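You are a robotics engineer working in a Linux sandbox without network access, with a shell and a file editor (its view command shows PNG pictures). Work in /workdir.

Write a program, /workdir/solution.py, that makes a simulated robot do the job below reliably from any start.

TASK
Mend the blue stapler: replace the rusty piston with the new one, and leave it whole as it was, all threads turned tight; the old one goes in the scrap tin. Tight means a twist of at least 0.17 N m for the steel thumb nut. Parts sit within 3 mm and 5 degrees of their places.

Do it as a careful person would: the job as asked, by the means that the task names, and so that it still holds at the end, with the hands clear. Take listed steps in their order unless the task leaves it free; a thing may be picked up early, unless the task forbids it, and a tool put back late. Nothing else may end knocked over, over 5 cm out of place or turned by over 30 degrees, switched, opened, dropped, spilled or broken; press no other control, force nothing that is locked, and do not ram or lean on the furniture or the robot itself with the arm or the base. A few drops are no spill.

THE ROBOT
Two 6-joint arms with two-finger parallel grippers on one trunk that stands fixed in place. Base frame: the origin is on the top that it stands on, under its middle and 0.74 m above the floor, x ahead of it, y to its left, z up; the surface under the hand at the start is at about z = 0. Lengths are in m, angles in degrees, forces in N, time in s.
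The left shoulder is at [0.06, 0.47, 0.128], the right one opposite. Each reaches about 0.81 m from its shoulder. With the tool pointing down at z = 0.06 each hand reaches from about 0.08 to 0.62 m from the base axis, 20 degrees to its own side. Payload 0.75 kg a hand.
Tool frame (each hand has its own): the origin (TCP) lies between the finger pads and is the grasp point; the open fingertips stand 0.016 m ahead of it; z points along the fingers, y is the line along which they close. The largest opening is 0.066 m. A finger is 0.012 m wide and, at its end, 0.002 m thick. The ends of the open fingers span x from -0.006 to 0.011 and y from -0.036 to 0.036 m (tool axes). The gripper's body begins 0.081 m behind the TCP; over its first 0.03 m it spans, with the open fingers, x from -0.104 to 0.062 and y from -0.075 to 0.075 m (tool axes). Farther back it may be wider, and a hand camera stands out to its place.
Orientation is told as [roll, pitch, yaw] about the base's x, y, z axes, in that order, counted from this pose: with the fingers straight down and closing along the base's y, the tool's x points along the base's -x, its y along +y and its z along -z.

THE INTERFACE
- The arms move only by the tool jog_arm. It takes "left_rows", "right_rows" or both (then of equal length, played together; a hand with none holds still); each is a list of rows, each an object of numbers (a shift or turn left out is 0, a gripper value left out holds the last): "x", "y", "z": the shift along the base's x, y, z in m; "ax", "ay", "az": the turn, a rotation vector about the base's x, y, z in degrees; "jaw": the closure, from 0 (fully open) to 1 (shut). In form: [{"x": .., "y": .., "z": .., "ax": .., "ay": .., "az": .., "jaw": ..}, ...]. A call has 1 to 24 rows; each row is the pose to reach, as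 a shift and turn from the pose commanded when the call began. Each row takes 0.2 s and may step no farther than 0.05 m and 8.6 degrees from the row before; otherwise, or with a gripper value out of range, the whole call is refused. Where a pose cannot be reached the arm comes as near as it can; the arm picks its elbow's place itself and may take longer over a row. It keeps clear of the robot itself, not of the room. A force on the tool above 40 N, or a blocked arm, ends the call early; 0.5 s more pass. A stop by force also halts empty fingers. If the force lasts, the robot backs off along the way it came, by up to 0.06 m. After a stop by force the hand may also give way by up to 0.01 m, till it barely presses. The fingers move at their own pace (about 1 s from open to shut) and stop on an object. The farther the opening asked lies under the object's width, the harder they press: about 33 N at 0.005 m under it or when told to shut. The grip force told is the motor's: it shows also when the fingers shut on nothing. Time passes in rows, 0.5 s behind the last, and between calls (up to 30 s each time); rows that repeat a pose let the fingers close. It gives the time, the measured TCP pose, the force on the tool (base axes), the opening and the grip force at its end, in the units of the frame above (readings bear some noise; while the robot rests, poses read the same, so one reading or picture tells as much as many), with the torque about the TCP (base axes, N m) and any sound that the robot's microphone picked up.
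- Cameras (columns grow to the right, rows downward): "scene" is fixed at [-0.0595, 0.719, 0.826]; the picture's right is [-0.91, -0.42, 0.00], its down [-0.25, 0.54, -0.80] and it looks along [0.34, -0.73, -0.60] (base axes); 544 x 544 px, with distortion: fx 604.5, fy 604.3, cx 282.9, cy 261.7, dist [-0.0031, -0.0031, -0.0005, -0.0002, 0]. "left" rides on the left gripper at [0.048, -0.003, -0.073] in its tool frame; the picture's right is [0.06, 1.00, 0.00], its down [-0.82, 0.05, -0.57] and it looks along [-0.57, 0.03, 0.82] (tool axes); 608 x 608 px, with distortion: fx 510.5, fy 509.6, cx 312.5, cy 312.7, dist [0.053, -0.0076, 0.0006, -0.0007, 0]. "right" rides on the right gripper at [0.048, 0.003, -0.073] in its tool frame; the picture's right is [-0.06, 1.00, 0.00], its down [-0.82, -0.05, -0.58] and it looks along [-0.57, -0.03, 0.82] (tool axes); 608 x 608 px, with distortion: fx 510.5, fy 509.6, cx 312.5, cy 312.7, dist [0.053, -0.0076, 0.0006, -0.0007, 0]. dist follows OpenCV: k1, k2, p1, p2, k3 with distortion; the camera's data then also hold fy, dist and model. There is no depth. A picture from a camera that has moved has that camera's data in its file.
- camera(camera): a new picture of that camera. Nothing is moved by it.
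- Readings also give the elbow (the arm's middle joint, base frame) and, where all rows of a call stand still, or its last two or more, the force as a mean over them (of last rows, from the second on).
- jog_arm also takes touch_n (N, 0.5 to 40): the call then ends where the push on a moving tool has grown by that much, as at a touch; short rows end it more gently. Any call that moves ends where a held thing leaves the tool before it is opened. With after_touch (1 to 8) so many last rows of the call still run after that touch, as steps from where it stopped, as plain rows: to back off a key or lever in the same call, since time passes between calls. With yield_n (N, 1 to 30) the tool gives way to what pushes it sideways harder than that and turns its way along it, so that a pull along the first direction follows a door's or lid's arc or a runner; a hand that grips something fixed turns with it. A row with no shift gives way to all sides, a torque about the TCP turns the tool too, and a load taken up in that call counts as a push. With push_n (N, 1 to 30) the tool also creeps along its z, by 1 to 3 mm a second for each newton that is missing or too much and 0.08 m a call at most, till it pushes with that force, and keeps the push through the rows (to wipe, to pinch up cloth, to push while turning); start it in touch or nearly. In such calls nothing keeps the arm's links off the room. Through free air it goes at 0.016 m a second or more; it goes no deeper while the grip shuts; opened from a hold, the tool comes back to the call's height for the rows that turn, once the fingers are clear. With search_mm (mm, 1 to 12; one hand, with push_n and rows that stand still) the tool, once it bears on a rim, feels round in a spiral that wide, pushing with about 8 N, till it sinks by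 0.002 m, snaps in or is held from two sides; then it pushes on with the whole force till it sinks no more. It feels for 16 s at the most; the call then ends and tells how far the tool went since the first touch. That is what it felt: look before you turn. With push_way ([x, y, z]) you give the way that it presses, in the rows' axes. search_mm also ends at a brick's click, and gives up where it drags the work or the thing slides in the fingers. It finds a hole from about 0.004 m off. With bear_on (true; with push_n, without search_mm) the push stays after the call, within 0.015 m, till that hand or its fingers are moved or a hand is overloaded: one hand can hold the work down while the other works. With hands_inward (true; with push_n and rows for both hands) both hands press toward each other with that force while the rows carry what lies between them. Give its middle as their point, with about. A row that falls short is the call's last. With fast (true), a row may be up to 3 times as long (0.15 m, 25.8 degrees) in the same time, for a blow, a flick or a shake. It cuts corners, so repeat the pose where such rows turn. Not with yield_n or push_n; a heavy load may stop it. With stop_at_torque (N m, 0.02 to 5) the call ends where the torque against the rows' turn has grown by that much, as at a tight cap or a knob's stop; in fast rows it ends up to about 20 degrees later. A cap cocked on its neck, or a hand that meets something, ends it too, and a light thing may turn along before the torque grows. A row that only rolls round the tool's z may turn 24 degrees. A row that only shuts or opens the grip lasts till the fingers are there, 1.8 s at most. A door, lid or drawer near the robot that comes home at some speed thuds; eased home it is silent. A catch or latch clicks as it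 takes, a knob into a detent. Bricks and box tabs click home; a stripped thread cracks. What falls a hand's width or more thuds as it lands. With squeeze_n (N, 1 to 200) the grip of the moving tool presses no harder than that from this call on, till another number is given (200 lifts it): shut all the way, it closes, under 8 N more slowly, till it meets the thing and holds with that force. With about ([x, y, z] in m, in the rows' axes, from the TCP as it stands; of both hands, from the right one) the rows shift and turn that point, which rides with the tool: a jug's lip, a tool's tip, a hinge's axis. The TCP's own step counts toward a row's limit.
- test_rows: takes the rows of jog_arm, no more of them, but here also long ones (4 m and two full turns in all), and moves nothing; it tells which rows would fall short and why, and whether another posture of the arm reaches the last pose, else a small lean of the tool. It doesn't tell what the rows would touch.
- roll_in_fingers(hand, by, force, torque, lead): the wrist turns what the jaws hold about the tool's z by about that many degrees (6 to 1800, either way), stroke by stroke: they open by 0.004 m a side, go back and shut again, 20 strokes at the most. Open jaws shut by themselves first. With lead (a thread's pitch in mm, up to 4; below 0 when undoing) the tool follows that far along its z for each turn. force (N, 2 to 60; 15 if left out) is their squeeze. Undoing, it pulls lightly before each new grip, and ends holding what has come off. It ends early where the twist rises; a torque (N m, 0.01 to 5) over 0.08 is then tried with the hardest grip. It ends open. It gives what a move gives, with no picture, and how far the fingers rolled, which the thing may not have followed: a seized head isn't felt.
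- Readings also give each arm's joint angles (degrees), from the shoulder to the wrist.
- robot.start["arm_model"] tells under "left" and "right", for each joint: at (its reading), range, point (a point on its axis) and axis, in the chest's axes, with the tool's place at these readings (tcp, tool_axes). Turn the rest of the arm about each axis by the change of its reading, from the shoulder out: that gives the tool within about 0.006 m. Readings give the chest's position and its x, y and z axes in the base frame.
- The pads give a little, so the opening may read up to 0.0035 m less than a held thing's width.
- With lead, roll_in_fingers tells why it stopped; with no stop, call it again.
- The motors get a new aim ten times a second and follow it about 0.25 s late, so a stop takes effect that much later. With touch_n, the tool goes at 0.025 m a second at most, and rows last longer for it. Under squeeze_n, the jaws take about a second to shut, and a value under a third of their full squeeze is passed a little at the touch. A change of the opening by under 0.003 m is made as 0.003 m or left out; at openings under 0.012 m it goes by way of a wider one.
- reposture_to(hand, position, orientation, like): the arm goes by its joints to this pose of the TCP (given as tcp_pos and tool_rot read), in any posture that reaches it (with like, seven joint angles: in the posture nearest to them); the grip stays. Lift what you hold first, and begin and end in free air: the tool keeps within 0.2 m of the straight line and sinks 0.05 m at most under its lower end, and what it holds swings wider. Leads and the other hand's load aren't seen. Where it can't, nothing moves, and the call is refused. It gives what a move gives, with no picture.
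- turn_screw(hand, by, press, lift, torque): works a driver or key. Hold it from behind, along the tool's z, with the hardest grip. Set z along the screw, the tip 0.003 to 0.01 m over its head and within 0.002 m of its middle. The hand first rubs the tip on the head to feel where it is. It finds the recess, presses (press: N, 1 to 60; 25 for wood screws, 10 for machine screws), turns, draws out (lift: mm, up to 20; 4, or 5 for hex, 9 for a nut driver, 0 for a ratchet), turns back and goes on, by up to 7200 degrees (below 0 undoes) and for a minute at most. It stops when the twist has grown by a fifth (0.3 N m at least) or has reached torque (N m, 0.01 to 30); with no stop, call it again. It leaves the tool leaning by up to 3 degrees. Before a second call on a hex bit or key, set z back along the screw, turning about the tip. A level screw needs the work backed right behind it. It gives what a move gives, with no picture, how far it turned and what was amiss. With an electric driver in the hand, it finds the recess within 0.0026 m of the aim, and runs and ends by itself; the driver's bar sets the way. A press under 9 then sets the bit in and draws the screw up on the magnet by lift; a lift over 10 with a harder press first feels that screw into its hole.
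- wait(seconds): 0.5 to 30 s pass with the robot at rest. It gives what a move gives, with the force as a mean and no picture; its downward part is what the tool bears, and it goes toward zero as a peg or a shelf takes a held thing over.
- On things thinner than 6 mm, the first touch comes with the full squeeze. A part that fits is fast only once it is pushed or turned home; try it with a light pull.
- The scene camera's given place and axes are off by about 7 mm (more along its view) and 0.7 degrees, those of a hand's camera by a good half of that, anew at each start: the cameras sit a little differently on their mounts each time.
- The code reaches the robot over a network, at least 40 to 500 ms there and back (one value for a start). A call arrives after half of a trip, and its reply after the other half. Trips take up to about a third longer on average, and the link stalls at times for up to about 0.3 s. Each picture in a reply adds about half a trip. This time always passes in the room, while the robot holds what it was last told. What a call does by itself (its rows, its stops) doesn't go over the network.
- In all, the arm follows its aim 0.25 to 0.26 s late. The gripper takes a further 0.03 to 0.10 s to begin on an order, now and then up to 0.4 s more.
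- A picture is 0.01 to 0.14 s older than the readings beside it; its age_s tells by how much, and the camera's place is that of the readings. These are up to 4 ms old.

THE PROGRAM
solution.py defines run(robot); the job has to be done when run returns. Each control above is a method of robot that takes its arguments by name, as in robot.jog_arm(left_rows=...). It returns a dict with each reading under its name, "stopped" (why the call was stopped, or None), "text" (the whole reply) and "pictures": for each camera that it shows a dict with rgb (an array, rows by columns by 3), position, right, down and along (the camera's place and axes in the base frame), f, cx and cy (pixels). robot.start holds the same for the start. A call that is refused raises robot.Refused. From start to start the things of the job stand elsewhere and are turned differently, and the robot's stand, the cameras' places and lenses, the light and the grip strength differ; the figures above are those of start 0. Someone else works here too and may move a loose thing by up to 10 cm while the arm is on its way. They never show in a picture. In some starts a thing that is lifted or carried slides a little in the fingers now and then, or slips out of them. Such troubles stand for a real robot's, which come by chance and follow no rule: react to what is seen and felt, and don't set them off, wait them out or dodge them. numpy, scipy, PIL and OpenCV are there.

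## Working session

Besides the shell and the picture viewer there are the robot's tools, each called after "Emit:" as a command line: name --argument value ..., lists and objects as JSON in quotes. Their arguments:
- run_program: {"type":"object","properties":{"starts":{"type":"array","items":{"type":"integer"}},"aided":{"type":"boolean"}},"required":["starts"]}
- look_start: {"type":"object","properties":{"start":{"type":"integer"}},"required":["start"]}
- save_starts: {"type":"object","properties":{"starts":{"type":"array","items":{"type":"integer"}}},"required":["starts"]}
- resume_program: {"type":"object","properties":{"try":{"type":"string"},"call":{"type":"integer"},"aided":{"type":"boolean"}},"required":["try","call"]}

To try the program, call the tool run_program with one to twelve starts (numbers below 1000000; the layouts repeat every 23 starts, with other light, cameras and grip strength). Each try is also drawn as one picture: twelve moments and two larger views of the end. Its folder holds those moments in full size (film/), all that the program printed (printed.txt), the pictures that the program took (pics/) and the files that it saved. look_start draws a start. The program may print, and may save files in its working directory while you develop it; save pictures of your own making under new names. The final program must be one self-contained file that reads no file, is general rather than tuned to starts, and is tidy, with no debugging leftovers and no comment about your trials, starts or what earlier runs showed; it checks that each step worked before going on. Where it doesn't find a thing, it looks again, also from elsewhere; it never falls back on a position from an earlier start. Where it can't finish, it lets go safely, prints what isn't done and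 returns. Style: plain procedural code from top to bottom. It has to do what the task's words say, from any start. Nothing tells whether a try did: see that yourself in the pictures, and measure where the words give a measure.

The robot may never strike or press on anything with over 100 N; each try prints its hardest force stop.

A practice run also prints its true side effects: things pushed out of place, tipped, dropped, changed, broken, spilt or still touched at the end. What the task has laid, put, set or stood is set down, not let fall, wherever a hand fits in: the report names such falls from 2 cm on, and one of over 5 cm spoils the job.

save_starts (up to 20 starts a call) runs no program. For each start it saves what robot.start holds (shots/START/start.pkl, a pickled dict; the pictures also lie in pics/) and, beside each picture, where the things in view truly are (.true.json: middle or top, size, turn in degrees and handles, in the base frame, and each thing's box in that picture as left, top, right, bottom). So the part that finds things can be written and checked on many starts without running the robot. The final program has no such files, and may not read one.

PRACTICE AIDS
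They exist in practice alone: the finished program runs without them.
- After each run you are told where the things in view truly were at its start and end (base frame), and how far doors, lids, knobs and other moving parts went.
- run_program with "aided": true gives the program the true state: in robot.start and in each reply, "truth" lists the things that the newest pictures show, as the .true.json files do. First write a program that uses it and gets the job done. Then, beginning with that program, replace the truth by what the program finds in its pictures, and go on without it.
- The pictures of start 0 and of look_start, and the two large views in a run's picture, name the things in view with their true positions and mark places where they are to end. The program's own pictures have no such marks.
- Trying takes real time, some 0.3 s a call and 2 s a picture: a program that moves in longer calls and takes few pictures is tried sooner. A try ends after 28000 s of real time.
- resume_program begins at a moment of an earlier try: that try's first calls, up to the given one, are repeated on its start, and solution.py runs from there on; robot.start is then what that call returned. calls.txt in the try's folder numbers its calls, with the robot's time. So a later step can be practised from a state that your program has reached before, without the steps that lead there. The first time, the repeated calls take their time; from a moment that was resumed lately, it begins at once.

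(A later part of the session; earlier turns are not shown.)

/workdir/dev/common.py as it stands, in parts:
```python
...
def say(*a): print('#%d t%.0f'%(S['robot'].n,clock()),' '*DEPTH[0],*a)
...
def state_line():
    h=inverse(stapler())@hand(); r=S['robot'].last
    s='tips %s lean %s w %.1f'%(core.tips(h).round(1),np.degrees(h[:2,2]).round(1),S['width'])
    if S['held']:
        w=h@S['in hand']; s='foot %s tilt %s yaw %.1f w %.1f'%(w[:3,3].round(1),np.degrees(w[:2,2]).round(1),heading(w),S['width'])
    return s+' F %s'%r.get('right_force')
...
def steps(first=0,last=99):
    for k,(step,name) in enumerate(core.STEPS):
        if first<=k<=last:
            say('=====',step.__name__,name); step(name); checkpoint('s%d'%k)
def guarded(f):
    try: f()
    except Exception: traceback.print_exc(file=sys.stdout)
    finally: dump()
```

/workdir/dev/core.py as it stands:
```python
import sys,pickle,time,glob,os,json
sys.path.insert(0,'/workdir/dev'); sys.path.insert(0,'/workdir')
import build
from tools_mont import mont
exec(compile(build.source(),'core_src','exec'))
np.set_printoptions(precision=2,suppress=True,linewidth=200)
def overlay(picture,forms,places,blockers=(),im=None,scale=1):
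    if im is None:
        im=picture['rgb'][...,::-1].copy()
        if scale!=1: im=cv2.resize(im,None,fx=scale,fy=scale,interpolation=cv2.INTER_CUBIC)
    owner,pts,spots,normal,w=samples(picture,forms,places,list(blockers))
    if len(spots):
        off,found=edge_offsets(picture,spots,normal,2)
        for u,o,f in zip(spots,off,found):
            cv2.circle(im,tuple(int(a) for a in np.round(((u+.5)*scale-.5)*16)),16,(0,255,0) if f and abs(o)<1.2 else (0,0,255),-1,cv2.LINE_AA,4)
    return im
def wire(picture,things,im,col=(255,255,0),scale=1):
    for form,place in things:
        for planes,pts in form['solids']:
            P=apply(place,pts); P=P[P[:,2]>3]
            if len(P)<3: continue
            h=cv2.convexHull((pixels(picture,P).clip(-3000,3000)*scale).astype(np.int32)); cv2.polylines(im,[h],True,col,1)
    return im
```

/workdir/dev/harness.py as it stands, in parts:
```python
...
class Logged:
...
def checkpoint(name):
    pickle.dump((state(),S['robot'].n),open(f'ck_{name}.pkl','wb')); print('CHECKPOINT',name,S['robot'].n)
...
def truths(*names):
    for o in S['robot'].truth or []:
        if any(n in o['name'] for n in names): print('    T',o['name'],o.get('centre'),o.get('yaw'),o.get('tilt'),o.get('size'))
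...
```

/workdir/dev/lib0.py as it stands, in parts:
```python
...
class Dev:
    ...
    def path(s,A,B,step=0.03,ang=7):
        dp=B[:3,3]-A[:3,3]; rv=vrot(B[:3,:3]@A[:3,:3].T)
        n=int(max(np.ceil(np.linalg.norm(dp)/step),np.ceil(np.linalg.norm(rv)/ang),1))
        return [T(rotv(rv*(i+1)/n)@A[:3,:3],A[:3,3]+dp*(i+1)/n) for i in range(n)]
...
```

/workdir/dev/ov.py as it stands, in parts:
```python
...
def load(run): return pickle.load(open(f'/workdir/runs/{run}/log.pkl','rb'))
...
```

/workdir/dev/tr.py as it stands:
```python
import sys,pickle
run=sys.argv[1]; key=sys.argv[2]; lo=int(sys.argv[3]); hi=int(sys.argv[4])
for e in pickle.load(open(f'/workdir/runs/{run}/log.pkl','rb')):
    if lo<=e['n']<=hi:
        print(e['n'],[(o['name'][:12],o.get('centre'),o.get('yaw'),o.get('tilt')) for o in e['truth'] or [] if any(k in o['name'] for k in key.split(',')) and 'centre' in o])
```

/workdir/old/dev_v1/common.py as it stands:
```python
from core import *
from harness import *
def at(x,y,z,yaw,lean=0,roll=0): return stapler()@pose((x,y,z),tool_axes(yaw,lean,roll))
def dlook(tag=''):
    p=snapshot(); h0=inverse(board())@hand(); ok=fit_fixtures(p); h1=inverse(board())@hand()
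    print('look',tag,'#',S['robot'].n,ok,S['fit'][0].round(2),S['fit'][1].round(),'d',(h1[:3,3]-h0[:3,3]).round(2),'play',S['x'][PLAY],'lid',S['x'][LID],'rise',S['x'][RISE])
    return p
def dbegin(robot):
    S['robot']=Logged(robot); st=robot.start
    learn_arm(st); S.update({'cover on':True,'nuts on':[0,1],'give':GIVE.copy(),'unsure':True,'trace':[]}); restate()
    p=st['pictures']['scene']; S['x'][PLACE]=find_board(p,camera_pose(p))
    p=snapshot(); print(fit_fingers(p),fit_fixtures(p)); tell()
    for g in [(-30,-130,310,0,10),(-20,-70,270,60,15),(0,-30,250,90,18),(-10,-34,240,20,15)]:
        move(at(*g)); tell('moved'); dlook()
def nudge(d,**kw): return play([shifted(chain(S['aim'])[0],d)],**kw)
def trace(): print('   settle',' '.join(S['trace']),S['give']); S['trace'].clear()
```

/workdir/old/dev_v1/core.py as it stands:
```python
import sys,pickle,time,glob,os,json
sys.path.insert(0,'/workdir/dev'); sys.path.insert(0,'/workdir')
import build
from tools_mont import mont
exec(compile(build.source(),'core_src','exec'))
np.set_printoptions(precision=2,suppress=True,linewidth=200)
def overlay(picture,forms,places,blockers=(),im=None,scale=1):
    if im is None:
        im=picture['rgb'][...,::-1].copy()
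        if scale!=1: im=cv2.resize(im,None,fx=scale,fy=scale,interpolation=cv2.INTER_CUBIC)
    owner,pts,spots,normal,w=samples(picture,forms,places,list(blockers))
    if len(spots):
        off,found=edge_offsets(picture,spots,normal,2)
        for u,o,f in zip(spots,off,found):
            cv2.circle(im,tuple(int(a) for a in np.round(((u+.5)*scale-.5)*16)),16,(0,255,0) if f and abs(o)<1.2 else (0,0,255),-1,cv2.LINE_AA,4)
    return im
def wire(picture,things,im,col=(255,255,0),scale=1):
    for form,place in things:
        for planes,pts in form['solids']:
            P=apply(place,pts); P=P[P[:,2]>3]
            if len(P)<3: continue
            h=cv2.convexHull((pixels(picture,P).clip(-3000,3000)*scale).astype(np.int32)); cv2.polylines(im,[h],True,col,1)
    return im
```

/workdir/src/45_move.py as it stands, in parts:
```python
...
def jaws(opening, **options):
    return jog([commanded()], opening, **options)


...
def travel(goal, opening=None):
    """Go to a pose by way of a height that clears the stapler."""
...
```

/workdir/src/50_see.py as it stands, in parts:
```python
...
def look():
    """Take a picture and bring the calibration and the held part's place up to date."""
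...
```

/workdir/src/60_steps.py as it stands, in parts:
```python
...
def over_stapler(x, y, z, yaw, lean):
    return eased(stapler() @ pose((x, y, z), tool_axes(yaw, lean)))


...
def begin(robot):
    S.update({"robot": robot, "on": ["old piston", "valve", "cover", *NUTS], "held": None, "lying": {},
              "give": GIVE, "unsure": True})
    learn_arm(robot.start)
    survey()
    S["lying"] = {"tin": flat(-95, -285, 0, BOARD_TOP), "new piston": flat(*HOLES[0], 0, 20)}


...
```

```bash
cd /workdir; python3 dev/tr.py 025_start13 'nut' 425 445; tail -3 runs/025_start13/calls.txt | cut -c1-600; grep -v ' fit \|roll\|shut .* 17\|settled\|^    T' runs/025_start13/printed.txt | cut -c1-200 | head -150
```

```text
427 [('steel thumb ', [0.368, 0.003, 0.188], 59.0, 0), ('steel thumb ', [0.252, -0.149, 0.019], 91.0, 0)]
431 [('steel thumb ', [0.368, 0.003, 0.188], 59.0, 0), ('steel thumb ', [0.252, -0.149, 0.019], 91.0, 0)]
434 [('steel thumb ', [0.368, 0.003, 0.188], 59.0, 0), ('steel thumb ', [0.252, -0.149, 0.019], 91.0, 0)]
441 [('steel thumb ', [0.368, 0.003, 0.188], 59.0, 0), ('steel thumb ', [0.251, -0.15, 0.039], 92.0, 0)]
440 611.5 s wait
441 611.6 s camera
442 613.6 s jog_arm
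CHECKPOINT begin 15
#15 t18  ===== take_off near nut
#15 t18  > unscrew near nut
#15 t18   > come_to near nut 0
#27 t31   < come_to near nut 0  tips [ -0.3 -34.3 184.4] lean [-0.3 -0.2] w 34.0 F [-0.8, -2.9, -1.5]
#31 t36   shut near nut 200  tips [ -0.2 -34.7 184.2] lean [-0.2 -0.4] w 23.6 F [0.8, 2.3, 1.6]
#75 t115   > lift near nut
#76 t116    shut near nut 20  tips [  1.4 -33.2 191.8] lean [0.2 0.2] w 24.0 F [1.7, 3.1, 4.4]
#77 t118    moved foot [ -1.  -35.3 203.1] tilt [-0.1 -0.1] yaw -37.3 w 24.0 F [-5.7, -7.9, -4.9]
#79 t119    held near nut [(array([ 0. , -0.6, -0.2,  0. ,  0. , -0.1]), np.float64(1.0), 61)] foot [ -0.6 -35.4 203.3] tilt [-0. -0.] yaw -37.2 w 24.0 F [-5.1, -6.6, -3.5]
#79 t119   < lift near nut True foot [ -0.6 -35.4 203.3] tilt [-0. -0.] yaw -37.2 w 24.0 F [-5.1, -6.6, -3.5]
#79 t119  < unscrew near nut  foot [ -0.6 -35.4 203.3] tilt [-0. -0.] yaw -37.2 w 24.0 F [-5.1, -6.6, -3.5]
#79 t119  > park near nut
#84 t126   held near nut [(array([-0.1, -0. ,  0.2,  0.1, -0.1, -0. ]), np.float64(1.0), 61)] foot [-117.8 -118.1   38.2] tilt [-0.3 -0.5] yaw -0.3 w 24.0 F [-0.1, 1.2, 2.2]
#85 t128   > release near nut
#87 t130   < release near nut  tips [-118.6 -117.3   44.4] lean [0.4 0.8] w 34.0 F [0.3, -2.7, -3.0]
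#89 t131   lying near nut True [ 0.3 -0.2  0.  -0.1] [1.] [55.] [ 249.6 -146.1   12. ]
#89 t131  < park near nut  tips [-118.5 -116.8   45.1] lean [0.4 0.8] w 34.0 F [0.3, -0.9, -3.0]
CHECKPOINT s0 89
#89 t131  ===== take_off far nut
#89 t131  > unscrew far nut
#89 t131   > come_to far nut 0
#97 t141   < come_to far nut 0  tips [ -0.6  33.6 184.8] lean [5.9 9.2] w 34.0 F [5.1, 8.1, 2.5]
#101 t147   shut far nut 200  tips [  0.3  34.1 186.3] lean [6.  9.6] w 23.6 F [0.1, -2.5, 0.6]
#154 t236   > lift far nut
#155 t238    shut far nut 20  tips [  0.9  35.9 195.9] lean [6.  9.2] w 24.0 F [-5.2, -8.4, -4.8]
#156 t239    moved foot [ -0.2  34.1 205.7] tilt [ 0.  -0.1] yaw -33.1 w 24.0 F [-3.5, -6.3, -2.6]
#158 t240    held far nut [(array([-0.8,  0.2, -2.8,  0.1, -0.3, -0. ]), np.float64(1.0), 59)] foot [ -0.1  34.6 208.9] tilt [-0.2 -0.4] yaw -33.1 w 24.0 F [-3.2, -6.0, -3.6]
#158 t240   < lift far nut True foot [ -0.1  34.6 208.9] tilt [-0.2 -0.4] yaw -33.1 w 24.0 F [-3.2, -6.0, -3.6]
#158 t240  < unscrew far nut  foot [ -0.1  34.6 208.9] tilt [-0.2 -0.4] yaw -33.1 w 24.0 F [-3.2, -6.0, -3.6]
#158 t240  > park far nut
#162 t246   held far nut [(array([ 0. ,  0. , -0.3,  0.1, -3.2, -0. ]), np.float64(1.0), 60)] foot [-117.6  -65.9   36.6] tilt [-0.5 -3.8] yaw -0.5 w 24.0 F [1.2, 1.3, 1.2]
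#163 t248   > release far nut
#165 t251   < release far nut  tips [-117.6  -66.1   46.6] lean [0.4 8.4] w 33.6 F [0.0, 0.4, -1.9]
#167 t252   lying far nut True [ 0.2 -0.1  0.  -0.1] [1.] [54.] [247.7 -96.9  12. ]
#167 t252  < park far nut  tips [-117.4  -65.9   47.4] lean [0.6 8.6] w 33.6 F [-1.0, 0.3, -2.5]
CHECKPOINT s1 167
#167 t252  ===== take_off cover
#167 t252  > come_to cover
#175 t262  < come_to cover  tips [  0.    1.4 166.2] lean [-0.   5.4] w 65.6 F [5.7, 7.4, 3.2]
#175 t262  > lift cover
#176 t263   shut cover 25  tips [  0.    1.3 166.4] lean [-0.   5.4] w 52.0 F [-1.9, -2.7, 0.4]
#177 t266   moved foot [ -0.8  -1.1 203.3] tilt [-0.1 -0. ] yaw -0.1 w 52.0 F [-4.8, -7.6, -6.5]
#179 t267   held cover [(array([ 0.2,  0.1, -0. ,  0.1, -0.3,  0.4]), np.float64(0.97), 93)] foot [ -0.7  -1.  203.6] tilt [-0.2 -0.4] yaw -0.5 w 52.0 F [-5.1, -7.4, -5.4]
#179 t267  < lift cover True foot [ -0.7  -1.  203.6] tilt [-0.2 -0.4] yaw -0.5 w 52.0 F [-5.1, -7.4, -5.4]
#179 t267  > park cover
#184 t273   held cover [(array([-0., -0.,  0., -0., -0., -0.]), np.float64(0.97), 94)] foot [-119.5   21.4   34.1] tilt [ 0.1 -0.4] yaw -0.4 w 52.0 F [0.9, 1.2, -0.5]
#185 t275   > release cover
#187 t279   < release cover  tips [-117.6   24.    47.4] lean [0.  5.2] w 66.0 F [-1.3, -1.7, -3.6]
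#189 t280   lying cover True [ 0.4 -0.1 -0.   0.2] [1.] [95.] [247.6  -6.1  12. ]
#189 t280  < park cover  tips [-117.4   24.3   48.3] lean [0.1 5.2] w 66.0 F [0.2, -0.7, -2.2]
CHECKPOINT s2 189
#189 t280  ===== take_off valve
#189 t280  > come_to valve
#199 t293  < come_to valve  tips [  0.4   1.4 159.7] lean [-0.1  2.7] w 50.4 F [-4.8, -5.8, -2.9]
#199 t293  > lift valve
#200 t294   shut valve 20  tips [  0.6   1.4 157.5] lean [-0.2  2.5] w 37.2 F [-2.4, -3.0, -2.2]
#201 t296   moved foot [  0.6   0.1 185.9] tilt [-0.2 -0.1] yaw -0.0 w 37.2 F [-4.7, -6.4, -4.4]
#203 t297   held valve [(array([-0.7, -0.6,  0.6, -0.3,  0. , -0. ]), np.float64(0.75), 97)] foot [  1.2   0.9 185.8] tilt [ 0.1 -0.1] yaw -0.0 w 37.2 F [-5.7, -6.3, -4.2]
#203 t297  < lift valve True foot [  1.2   0.9 185.8] tilt [ 0.1 -0.1] yaw -0.0 w 37.2 F [-5.7, -6.3, -4.2]
#203 t297  > park valve
#208 t305   held valve [(array([ 0.3, -0.1, -0.5, -0.6,  0.8,  0.1]), np.float64(0.67), 99)] foot [-119.3 -173.5   37. ] tilt [0.1 0.3] yaw -0.5 w 37.2 F [0.7, 0.4, 1.2]
#209 t307   > release valve
#211 t310   < release valve  tips [-117.6 -168.9   47.5] lean [1.4 4.9] w 50.0 F [-0.3, -0.9, -3.5]
#213 t311   lying valve True [ 0.1 -0.5  0.  -0.5] [0.91] [94.] [ 249.2 -199.8   12. ]
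#213 t311  < park valve  tips [-117.4 -168.5   48.4] lean [1.5 4.9] w 50.0 F [-0.7, 0.1, -2.8]
CHECKPOINT s3 213
#213 t311  ===== take_off old piston
#213 t311  > come_to old piston
#222 t323  < come_to old piston  tips [ -0.2   1.4 161.3] lean [-0.2 10.2] w 24.0 F [1.2, 1.0, -0.5]
#222 t323  > lift old piston
#223 t324   shut old piston 200  tips [  0.2   1.6 161.3] lean [-0.2 10.4] w 10.4 F [2.0, 2.9, 1.5]
#224 t327   moved foot [ -0.1   0.1 168.6] tilt [-0.1 -0.3] yaw 0.2 w 10.4 F [-5.5, -6.5, -4.7]
#226 t328   held old piston [(array([ 0.3, -0.2,  4.9, -0.2,  0.2,  0.1]), np.float64(0.92), 66)] foot [ -0.2   0.2 164.2] tilt [ 0. -0.] yaw 0.2 w 10.4 F [-4.2, -6.3, -4.2]
#226 t328  < lift old piston True foot [ -0.2   0.2 164.2] tilt [ 0. -0.] yaw 0.2 w 10.4 F [-4.2, -6.3, -4.2]
#227 t330  > scrap 
#231 t336   held old piston [(array([ 0.3, -0. ,  1.7,  1.4, -3.4, -0.4]), np.float64(0.9), 65)] foot [ -92.2 -327.3   77.2] tilt [-1.5 33.9] yaw 0.8 w 10.4 F [0.7, 0.7, 1.1]
#231 t336   lying tin True [-0.2  0.1  0.1  0. ] [0.93] [68.] [ 272.9 -312.3   12. ]
#234 t340   moved tips [ -97.8 -266.5   68.3] lean [ -0.  -27.5] w 11.2 F [-2.4, -3.5, 0.2]
#235 t342   moved tips [ -97.2 -257.7   58.1] lean [ -0.  -27.5] w 11.2 F [-2.2, -2.6, 1.5]
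#236 t343   moved tips [ -98.  -250.2   45.8] lean [  0.1 -27.6] w 11.2 F [-1.5, -3.6, 0.6]
#237 t344   moved tips [ -97.5 -245.2   37.2] lean [  0.4 -27.3] w 11.2 F [-0.5, -1.6, 1.8]
#241 t348  < scrap   tips [ -98.9 -235.1  108.8] lean [  0.7 -26.5] w 26.4 F [-0.5, -0.2, -2.2]
CHECKPOINT s4 241
#241 t348  ===== put_on new piston
#241 t348  > come_to new piston
#246 t355   lying new piston True [-0.1 -0.1 -0.   0.2] [1.] [76.] [ 407.8 -285.9   20. ]
#249 t358   lying new piston True [ 0.  -0.1 -0.   0.4] [0.98] [91.] [ 407.8 -286.    20. ]
#252 t361  < come_to new piston  tips [  40.  -257.7   91. ] lean [ 0.1 17.7] w 23.2 F [-0.6, -0.7, 0.3]
#252 t361  > lift new piston
#254 t366   moved foot [  38.  -260.3   81.9] tilt [-0.1  0.2] yaw -0.2 w 10.4 F [-0.1, 0.1, -2.2]
#256 t367   held new piston [(array([-0.1, -0.2, -0.5,  0.5,  0.3, -0.3]), np.float64(1.0), 61)] foot [  39.3 -260.3   83. ] tilt [-0.8  0.5] yaw -0.1 w 10.4 F [-0.1, 0.2, -2.1]
#256 t367  < lift new piston True foot [  39.3 -260.3   83. ] tilt [-0.8  0.5] yaw -0.1 w 10.4 F [-0.1, 0.2, -2.1]
#256 t367  > put_in new piston
#261 t374   held new piston [(array([-0. ,  0. ,  0.1, -0.1,  0.1,  0. ]), np.float64(1.0), 62)] foot [ -1.1  -0.3 164.4] tilt [0.3 0.3] yaw 0.0 w 10.4 F [-4.7, -6.0, -3.9]
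#264 t377   held new piston [(array([-0. , -0. ,  0. , -0.1,  0. ,  0. ]), np.float64(1.0), 62)] foot [ -0.6  -0.5 136.1] tilt [0.4 0.5] yaw -0.0 w 10.4 F [4.7, 6.9, 1.3]
#264 t377   > sink 
#265 t379    moved foot [ -0.2  -0.3 117.6] tilt [0.4 0.5] yaw -0.3 w 10.4 F [4.7, 6.3, 3.6]
#266 t381    moved foot [-0.2 -0.5 98.6] tilt [0.4 0.5] yaw -0.4 w 10.4 F [5.5, 6.1, 2.5]
#267 t382    moved foot [ 0.5  1.3 90.4] tilt [-0.1 -0.5] yaw -0.1 w 10.4 F [4.4, 4.2, 5.7]
#267 t382   < sink  True foot [ 0.5  1.3 90.4] tilt [-0.1 -0.5] yaw -0.1 w 10.4 F [4.4, 4.2, 5.7]
#267 t382   > release new piston
#269 t385   < release new piston  tips [  0.9   0.3 185.5] lean [ 0.1 18.2] w 21.6 F [-4.1, -5.0, -2.8]
#271 t386  < put_in new piston  tips [  0.8   0.7 185.6] lean [ 0.2 18.3] w 21.6 F [-2.5, -4.2, -2.5]
CHECKPOINT s5 271
#271 t386  ===== put_on valve
#271 t386  > come_to valve
#276 t393   lying valve True [ 0.2 -0.2  0.  -0.3] [0.99] [89.] [ 249.1 -199.9   12. ]
#279 t396   lying valve True [-0.   0.1  0.  -0.4] [0.74] [105.] [ 249.1 -199.7   12. ]
#280 t397  < come_to valve  tips [-117.9 -168.9   22.3] lean [0.1 2.8] w 49.6 F [1.5, 1.1, -0.4]
#280 t397  > lift valve
#281 t399   shut valve 20  tips [-117.8 -169.2   21.9] lean [0.3 2.7] w 36.8 F [0.0, 0.2, 0.4]
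#282 t401   moved foot [-118.3 -170.    34.2] tilt [-0.1 -0.3] yaw -0.5 w 36.8 F [0.2, 1.2, -3.0]
#284 t402   held valve [(array([ 0.1, -0.6,  0.4, -0.5,  0.7, -0. ]), np.float64(0.72), 94)] foot [-117.8 -169.9   34.4] tilt [0.3 0.3] yaw -0.4 w 36.8 F [-0.5, 0.4, -2.6]
#284 t402  < lift valve True foot [-117.8 -169.9   34.4] tilt [0.3 0.3] yaw -0.4 w 36.8 F [-0.5, 0.4, -2.6]
#284 t402  > put_in valve
#289 t409   held valve [(array([ 0.1, -0. ,  0. , -0. ,  0. ,  0. ]), np.float64(0.76), 94)] foot [ -0.1   2.4 186.7] tilt [-0.3 -0.6] yaw 0.1 w 36.8 F [0.3, 2.4, 1.2]
#292 t412   held valve [(array([-0. ,  0. ,  0. ,  0. , -0.1, -0. ]), np.float64(0.75), 94)] foot [ -0.2   1.1 182.5] tilt [-0.2  0. ] yaw 0.1 w 36.8 F [4.1, 5.8, 3.8]
#294 t414   > sink 
#295 t416    moved foot [ -0.1   1.  159.5] tilt [0.3 0.1] yaw 0.1 w 36.8 F [6.4, 8.5, 2.4]
#296 t418    moved foot [  0.3   0.7 150.2] tilt [-0.3 -0.5] yaw -0.0 w 36.8 F [5.4, 5.8, 7.1]
#296 t418   < sink  True foot [  0.3   0.7 150.2] tilt [-0.3 -0.5] yaw -0.0 w 36.8 F [5.4, 5.8, 7.1]
#296 t418   > release valve
#298 t420   < release valve  tips [ -0.1   2.6 181.9] lean [1.1 3.8] w 50.0 F [-5.4, -7.7, -3.1]
#300 t421  < put_in valve  tips [ -0.3   2.8 182. ] lean [1.1 3.9] w 50.0 F [-4.4, -7.2, -3.2]
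CHECKPOINT s6 300
#300 t421  ===== put_on cover
#300 t421  > come_to cover
#305 t427   lying cover True [ 0.  -0.1  0.1  0.1] [1.] [91.] [247.4  -6.3  12. ]
#308 t431   lying cover True [-0.3 -0.1  0.   0.3] [0.98] [101.] [247.1  -6.4  12. ]
#311 t434  < come_to cover  tips [-117.7   24.2   20.6] lean [0.1 5.4] w 66.0 F [1.5, 3.1, 0.9]
#311 t434  > lift cover
#312 t436   shut cover 25  tips [-118.4   24.9   20.2] lean [-0.1  5.6] w 51.6 F [-1.4, 0.7, 1.4]
#313 t438   moved foot [-119.2   19.    25. ] tilt [0.3 1. ] yaw -0.0 w 51.6 F [-0.6, -0.7, -5.3]
#315 t439   held cover [(array([-0.1,  0.1, -0.2, -0. , -0.3,  0.1]), np.float64(1.0), 80)] foot [-119.1   19.4   25.9] tilt [0.3 0.6] yaw -0.1 w 51.6 F [-0.3, 0.1, -5.2]
#315 t439  < lift cover True foot [-119.1   19.4   25.9] tilt [0.3 0.6] yaw -0.1 w 51.6 F [-0.3, 0.1, -5.2]
#315 t439  > put_in cover
#319 t444   held cover [(array([-0., -0.,  0.,  0.,  0.,  0.]), np.float64(1.0), 80)] foot [ -1.7  -0.1 204.1] tilt [-0.9 -1.2] yaw -0.1 w 51.6 F [-4.2, -6.7, -5.4]
#322 t447   held cover [(array([ 0.,  0.,  0., -0., -0., -0.]), np.float64(1.0), 80)] foot [ -0.5   0.9 196.2] tilt [0.2 0.4] yaw 0.0 w 51.6 F [2.1, 2.3, 0.3]
#323 t448   > sink 
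#324 t450    moved foot [  0.4   0.3 172.3] tilt [0.6 1. ] yaw -0.1 w 51.6 F [6.3, 9.2, 1.6]
#325 t452    moved foot [  0.1   0.3 157.4] tilt [0.  0.1] yaw -0.3 w 51.6 F [6.0, 8.4, 3.9]
#325 t452   < sink  True foot [  0.1   0.3 157.4] tilt [0.  0.1] yaw -0.3 w 51.6 F [6.0, 8.4, 3.9]
#325 t452   > release cover
#327 t454   < release cover  tips [ -0.1   2.4 187.9] lean [-0.2  5.1] w 65.6 F [-4.4, -6.6, -3.6]
#329 t455  < put_in cover  tips [ -0.1   2.4 187.6] lean [-0.2  5.1] w 65.6 F [-0.6, -2.0, -0.4]
CHECKPOINT s7 329
#329 t455  ===== put_on far nut
#329 t455  > come_to far nut
#334 t462   lying far nut True [ 0.2  0.   0.  -0. ] [1.] [52.] [247.5 -96.9  12. ]
```

View /workdir/runs/025_start13/film.png

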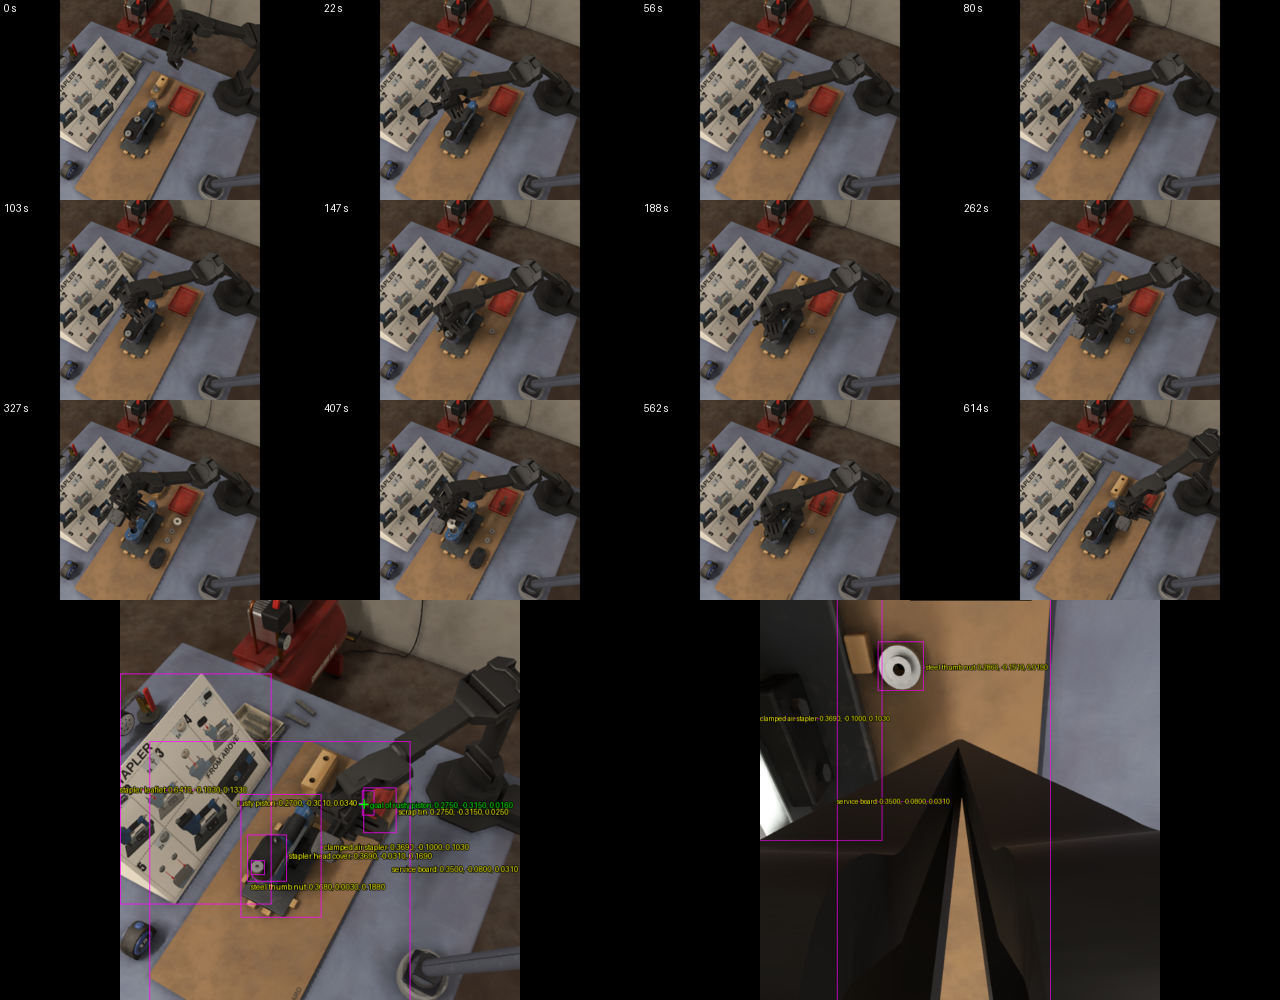

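```bash
cd /workdir; ls -l --time-style=full-iso runs/025_start13/ck_begin.pkl runs/025_start13/ck_s8.pkl runs/025_start5/ck_begin.pkl runs/025_start5/ck_s9.pkl; grep ' held \|   ! ' runs/025_start5/printed.txt | cut -c1-130;  grep 'tighten' runs/025_start*/printed.txt | cut -c1-80; python3 dev/tr.py 025_start5 'new p' 250 330 | head -12;  python3 dev/tr.py 025_start13 'new p' 240 280; ls runs/025_start13/film | tail -4
cat > tmp/t_blade.py <<'EOF'
import sys; sys.path.insert(0,'/workdir/dev')
from common import *
ims=[]
for run in ('025_start13','025_start5'):
    for e in pickle.load(open(f'/workdir/runs/{run}/log.pkl','rb')):
        if e['S']['held']=='new piston':
            ims.append(cv2.resize(e['pic']['rgb'][20:290,210:410,::-1],None,fx=2.2,fy=2.2,interpolation=cv2.INTER_CUBIC)); print(run,e['n'])
cv2.imwrite('tmp/a.png',np.vstack([np.hstack(ims[:3]),np.hstack(ims[3:6])]))
EOF
python3 tmp/t_blade.py
```

```text
-rw-r--r-- 1 agent agent 20889 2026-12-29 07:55:53.385441318 +0000 runs/025_start13/ck_begin.pkl
-rw-r--r-- 1 agent agent 21035 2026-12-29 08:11:29.068589857 +0000 runs/025_start13/ck_s8.pkl
-rw-r--r-- 1 agent agent 20889 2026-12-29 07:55:57.599596577 +0000 runs/025_start5/ck_begin.pkl
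-rw-r--r-- 1 agent agent 20886 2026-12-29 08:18:49.310090916 +0000 runs/025_start5/ck_s9.pkl
#76 t137    held near nut [(array([-0.2,  0.2,  0.2,  0. ,  0.1,  0. ]), np.float64(1.0), 61)] foot [ -0.3 -35.  203.3] tilt [-0. 
#81 t145   held near nut [(array([-0.1,  0. ,  0.1,  0.1,  0.1,  0. ]), np.float64(1.0), 61)] foot [-117.3 -120.5   33.5] tilt [-0
#152 t275    held far nut [(array([-0.5,  0.6, -1.4,  0.1, -0.1,  0. ]), np.float64(1.0), 56)] foot [ -0.8  33.4 208.8] tilt [-0.3
#157 t283   held far nut [(array([-0.1,  0. ,  0.1,  0.1,  0.1, -0. ]), np.float64(1.0), 56)] foot [-118.9  -65.5   37.8] tilt [-0
#177 t313   held cover [(array([ 0.1,  0.2,  0.1,  0. , -0.4, -0.1]), np.float64(1.0), 79)] foot [ -0.1  -0.2 201. ] tilt [ 0.2 -0
#182 t321   held cover [(array([ 0. , -0. , -0.1,  0.1, -0.7,  0.1]), np.float64(1.0), 79)] foot [-118.5   20.8   31.4] tilt [-0.1
#201 t349   held valve [(array([ 0.4, -0.4, -0.1, -0.3,  0.2, -0. ]), np.float64(0.78), 97)] foot [ -0.3  -0.8 184.8] tilt [0.4 0.
#206 t357   held valve [(array([-0. , -0.1,  0. , -0.3, -0.1, -0. ]), np.float64(0.8), 97)] foot [-118.9 -174.    35.7] tilt [-0.1
#224 t386   held old piston [(array([ 0.6, -0.7,  0.2,  0. ,  0.3, -0. ]), np.float64(0.79), 56)] foot [  0.2  -1.3 167.2] tilt [-
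#229 t394   held old piston [(array([ 0.2,  0. , -0. ,  0.8,  0.1, -0. ]), np.float64(0.8), 57)] foot [ -93.4 -318.5   80.1] tilt 
#253 t432   held new piston [(array([ 0.1,  0.4, -0.1,  0.5,  0.2, -0.4]), np.float64(0.96), 61)] foot [  39.3 -259.7   84.1] tilt
#258 t440   held new piston [(array([-0.1,  0. ,  0.2, -0. ,  0.2,  0. ]), np.float64(0.98), 61)] foot [ -1.4  -0.2 163. ] tilt [0
#261 t444   held new piston [(array([ 0. ,  0. , -0.1, -0. , -0. ,  0. ]), np.float64(0.97), 61)] foot [ -0.1   0.5 135. ] tilt [0
#280 t474   held valve [(array([ 0.6, -0.3,  0.3, -0.5,  0.3, -0. ]), np.float64(0.81), 97)] foot [-118.8 -172.8   32.8] tilt [0.5
#285 t482   held valve [(array([ 0.1,  0. , -0.1, -0.1,  0.4,  0. ]), np.float64(0.76), 97)] foot [  1.4   2.  181.8] tilt [0.5 1.
#288 t486   held valve [(array([-0.1,  0. ,  0.1, -0. , -0.3,  0. ]), np.float64(0.79), 97)] foot [  0.3   1.9 174.4] tilt [0.5 0.
#314 t523   held cover [(array([ 0.4,  0.3, -0.1, -0.1, -0.3,  0.1]), np.float64(1.0), 80)] foot [-120.    19.    25.8] tilt [0.5 
#318 t530   held cover [(array([-0. ,  0. ,  0. ,  0.1, -0. , -0. ]), np.float64(1.0), 80)] foot [ -1.3   0.8 206.8] tilt [0.4 0.3
#321 t533   held cover [(array([-0. ,  0. , -0. , -0. , -0.4,  0. ]), np.float64(1.0), 80)] foot [ -0.4   1.4 193.5] tilt [0.5 0.4
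#346 t570   held far nut [(array([ 0.6,  1.1, -0.4,  0.1,  0.3,  0.1]), np.float64(1.0), 58)] foot [-119.4  -67.1   31.2] tilt [0.
#350 t576   held far nut [(array([ 0.1, -0.1, -0.2,  0. , -0. , -0. ]), np.float64(1.0), 58)] foot [  0.   35.3 206.2] tilt [-0.7 
#353 t580   held far nut [(array([ 0. , -0. , -0. ,  0. ,  0.1, -0. ]), np.float64(1.0), 59)] foot [ -0.3  34.6 197.4] tilt [0.2 0
   ! 429 jog_arm 715.5 ['stopped in row 11 (right hand): the torque grew by the amount asked; the commanded pose is now the measur
#473 t771   held near nut [(array([-0.5, -0.2, -0.1, -0.2, -0.2, -0. ]), np.float64(1.0), 61)] foot [-116.1 -116.    32.9] tilt [ 
#477 t778   held near nut [(array([ 0.1, -0. , -0.2, -0.1,  0.1, -0. ]), np.float64(1.0), 61)] foot [  0.1 -32.  207.3] tilt [ 0.1
#480 t781   held near nut [(array([ 0. ,  0. , -0. , -0.1,  0.1,  0. ]), np.float64(1.0), 61)] foot [  0.4 -31.9 196.3] tilt [0.3 
   ! 543 jog_arm 897.8 ['stopped in row 15 (right hand): the torque grew by the amount asked; the commanded pose is now the measur
runs/025_start13/printed.txt:#408 t577   > tighten far nut
runs/025_start13/printed.txt:#423 t592   < tighten far nut True tips [ -0.6  32.
runs/025_start5/printed.txt:#429 t716   > tighten far nut
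runs/025_start5/printed.txt:#455 t746   < tighten far nut True tips [ -0.2  33.9
runs/025_start5/printed.txt:#543 t898   > tighten near nut
runs/025_start5/printed.txt:#557 t915   < tighten near nut True tips [  0.5 -33.
253 [('new piston', [0.359, -0.29, 0.126], -90.0, 1)]
258 [('new piston', [0.317, -0.03, 0.205], -90.0, 1)]
261 [('new piston', [0.319, -0.029, 0.177], -90.0, 1)]
268 [('new piston', [0.319, -0.03, 0.132], -90.0, 0)]
273 [('new piston', [0.319, -0.03, 0.132], -90.0, 0)]
276 [('new piston', [0.319, -0.03, 0.132], -90.0, 0)]
280 [('new piston', [0.319, -0.03, 0.132], -90.0, 0)]
285 [('new piston', [0.319, -0.03, 0.132], -90.0, 0)]
288 [('new piston', [0.319, -0.03, 0.132], -90.0, 0)]
298 [('new piston', [0.319, -0.03, 0.132], -90.0, 0)]
303 [('new piston', [0.319, -0.03, 0.132], -90.0, 0)]
306 [('new piston', [0.319, -0.03, 0.132], -90.0, 0)]
241 [('new piston', [0.41, -0.289, 0.062], -90.0, 0)]
246 [('new piston', [0.41, -0.289, 0.062], -90.0, 0)]
249 [('new piston', [0.41, -0.289, 0.062], -90.0, 0)]
256 [('new piston', [0.409, -0.29, 0.125], -90.0, 1)]
261 [('new piston', [0.368, -0.03, 0.206], -90.0, 0)]
264 [('new piston', [0.368, -0.03, 0.178], -90.0, 0)]
271 [('new piston', [0.369, -0.029, 0.132], -90.0, 0)]
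276 [('new piston', [0.369, -0.029, 0.132], -90.0, 0)]
279 [('new piston', [0.369, -0.029, 0.132], -90.0, 0)]
08_327s.png
09_407s.png
10_562s.png
11_614s.png
025_start13 256
025_start13 261
025_start13 264
025_start5 253
025_start5 258
025_start5 261
```

View /workdir/tmp/a.png

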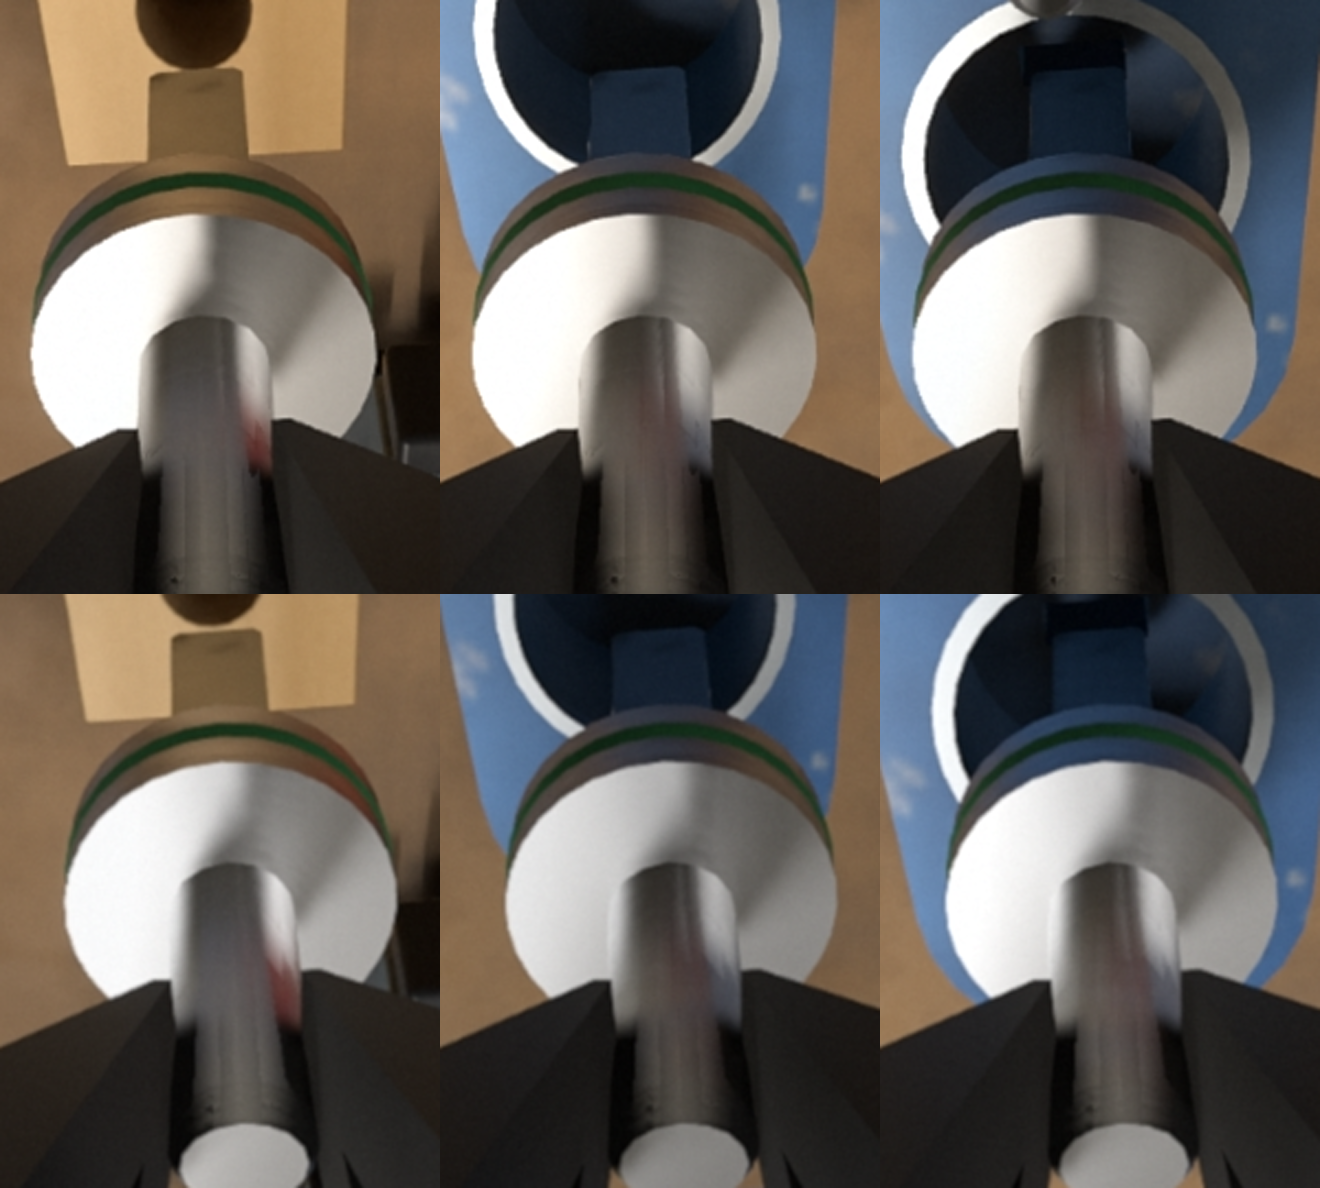

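```bash
cd /workdir; cat > solution.py <<'EOF'
import sys; sys.path.insert(0,'/workdir/dev')
from common import *
def run(robot):
    def go():
        begin(Logged(robot)); checkpoint('begin')
        try: steps()
        except Unfinished as e:
            say('ASTRAY',e,state_line()); traceback.print_exc(file=sys.stdout); checkpoint('astray')
            if S['held']: return
            jaws(66); look(); truths('nut','valve','cover','piston','tin')
            S['robot'].camera(camera='scene')
            for v in ((-110,-220,225,90,-25),(-110,-60,225,90,-25),(-110,80,225,90,-10),(60,40,225,60,0),(70,-80,225,45,-10),(60,-220,225,30,-25)):
                travel(over_stapler(*v)); look()
            truths('nut','valve','cover','piston','tin')
    guarded(go)
EOF
```

```text
(no output)
```

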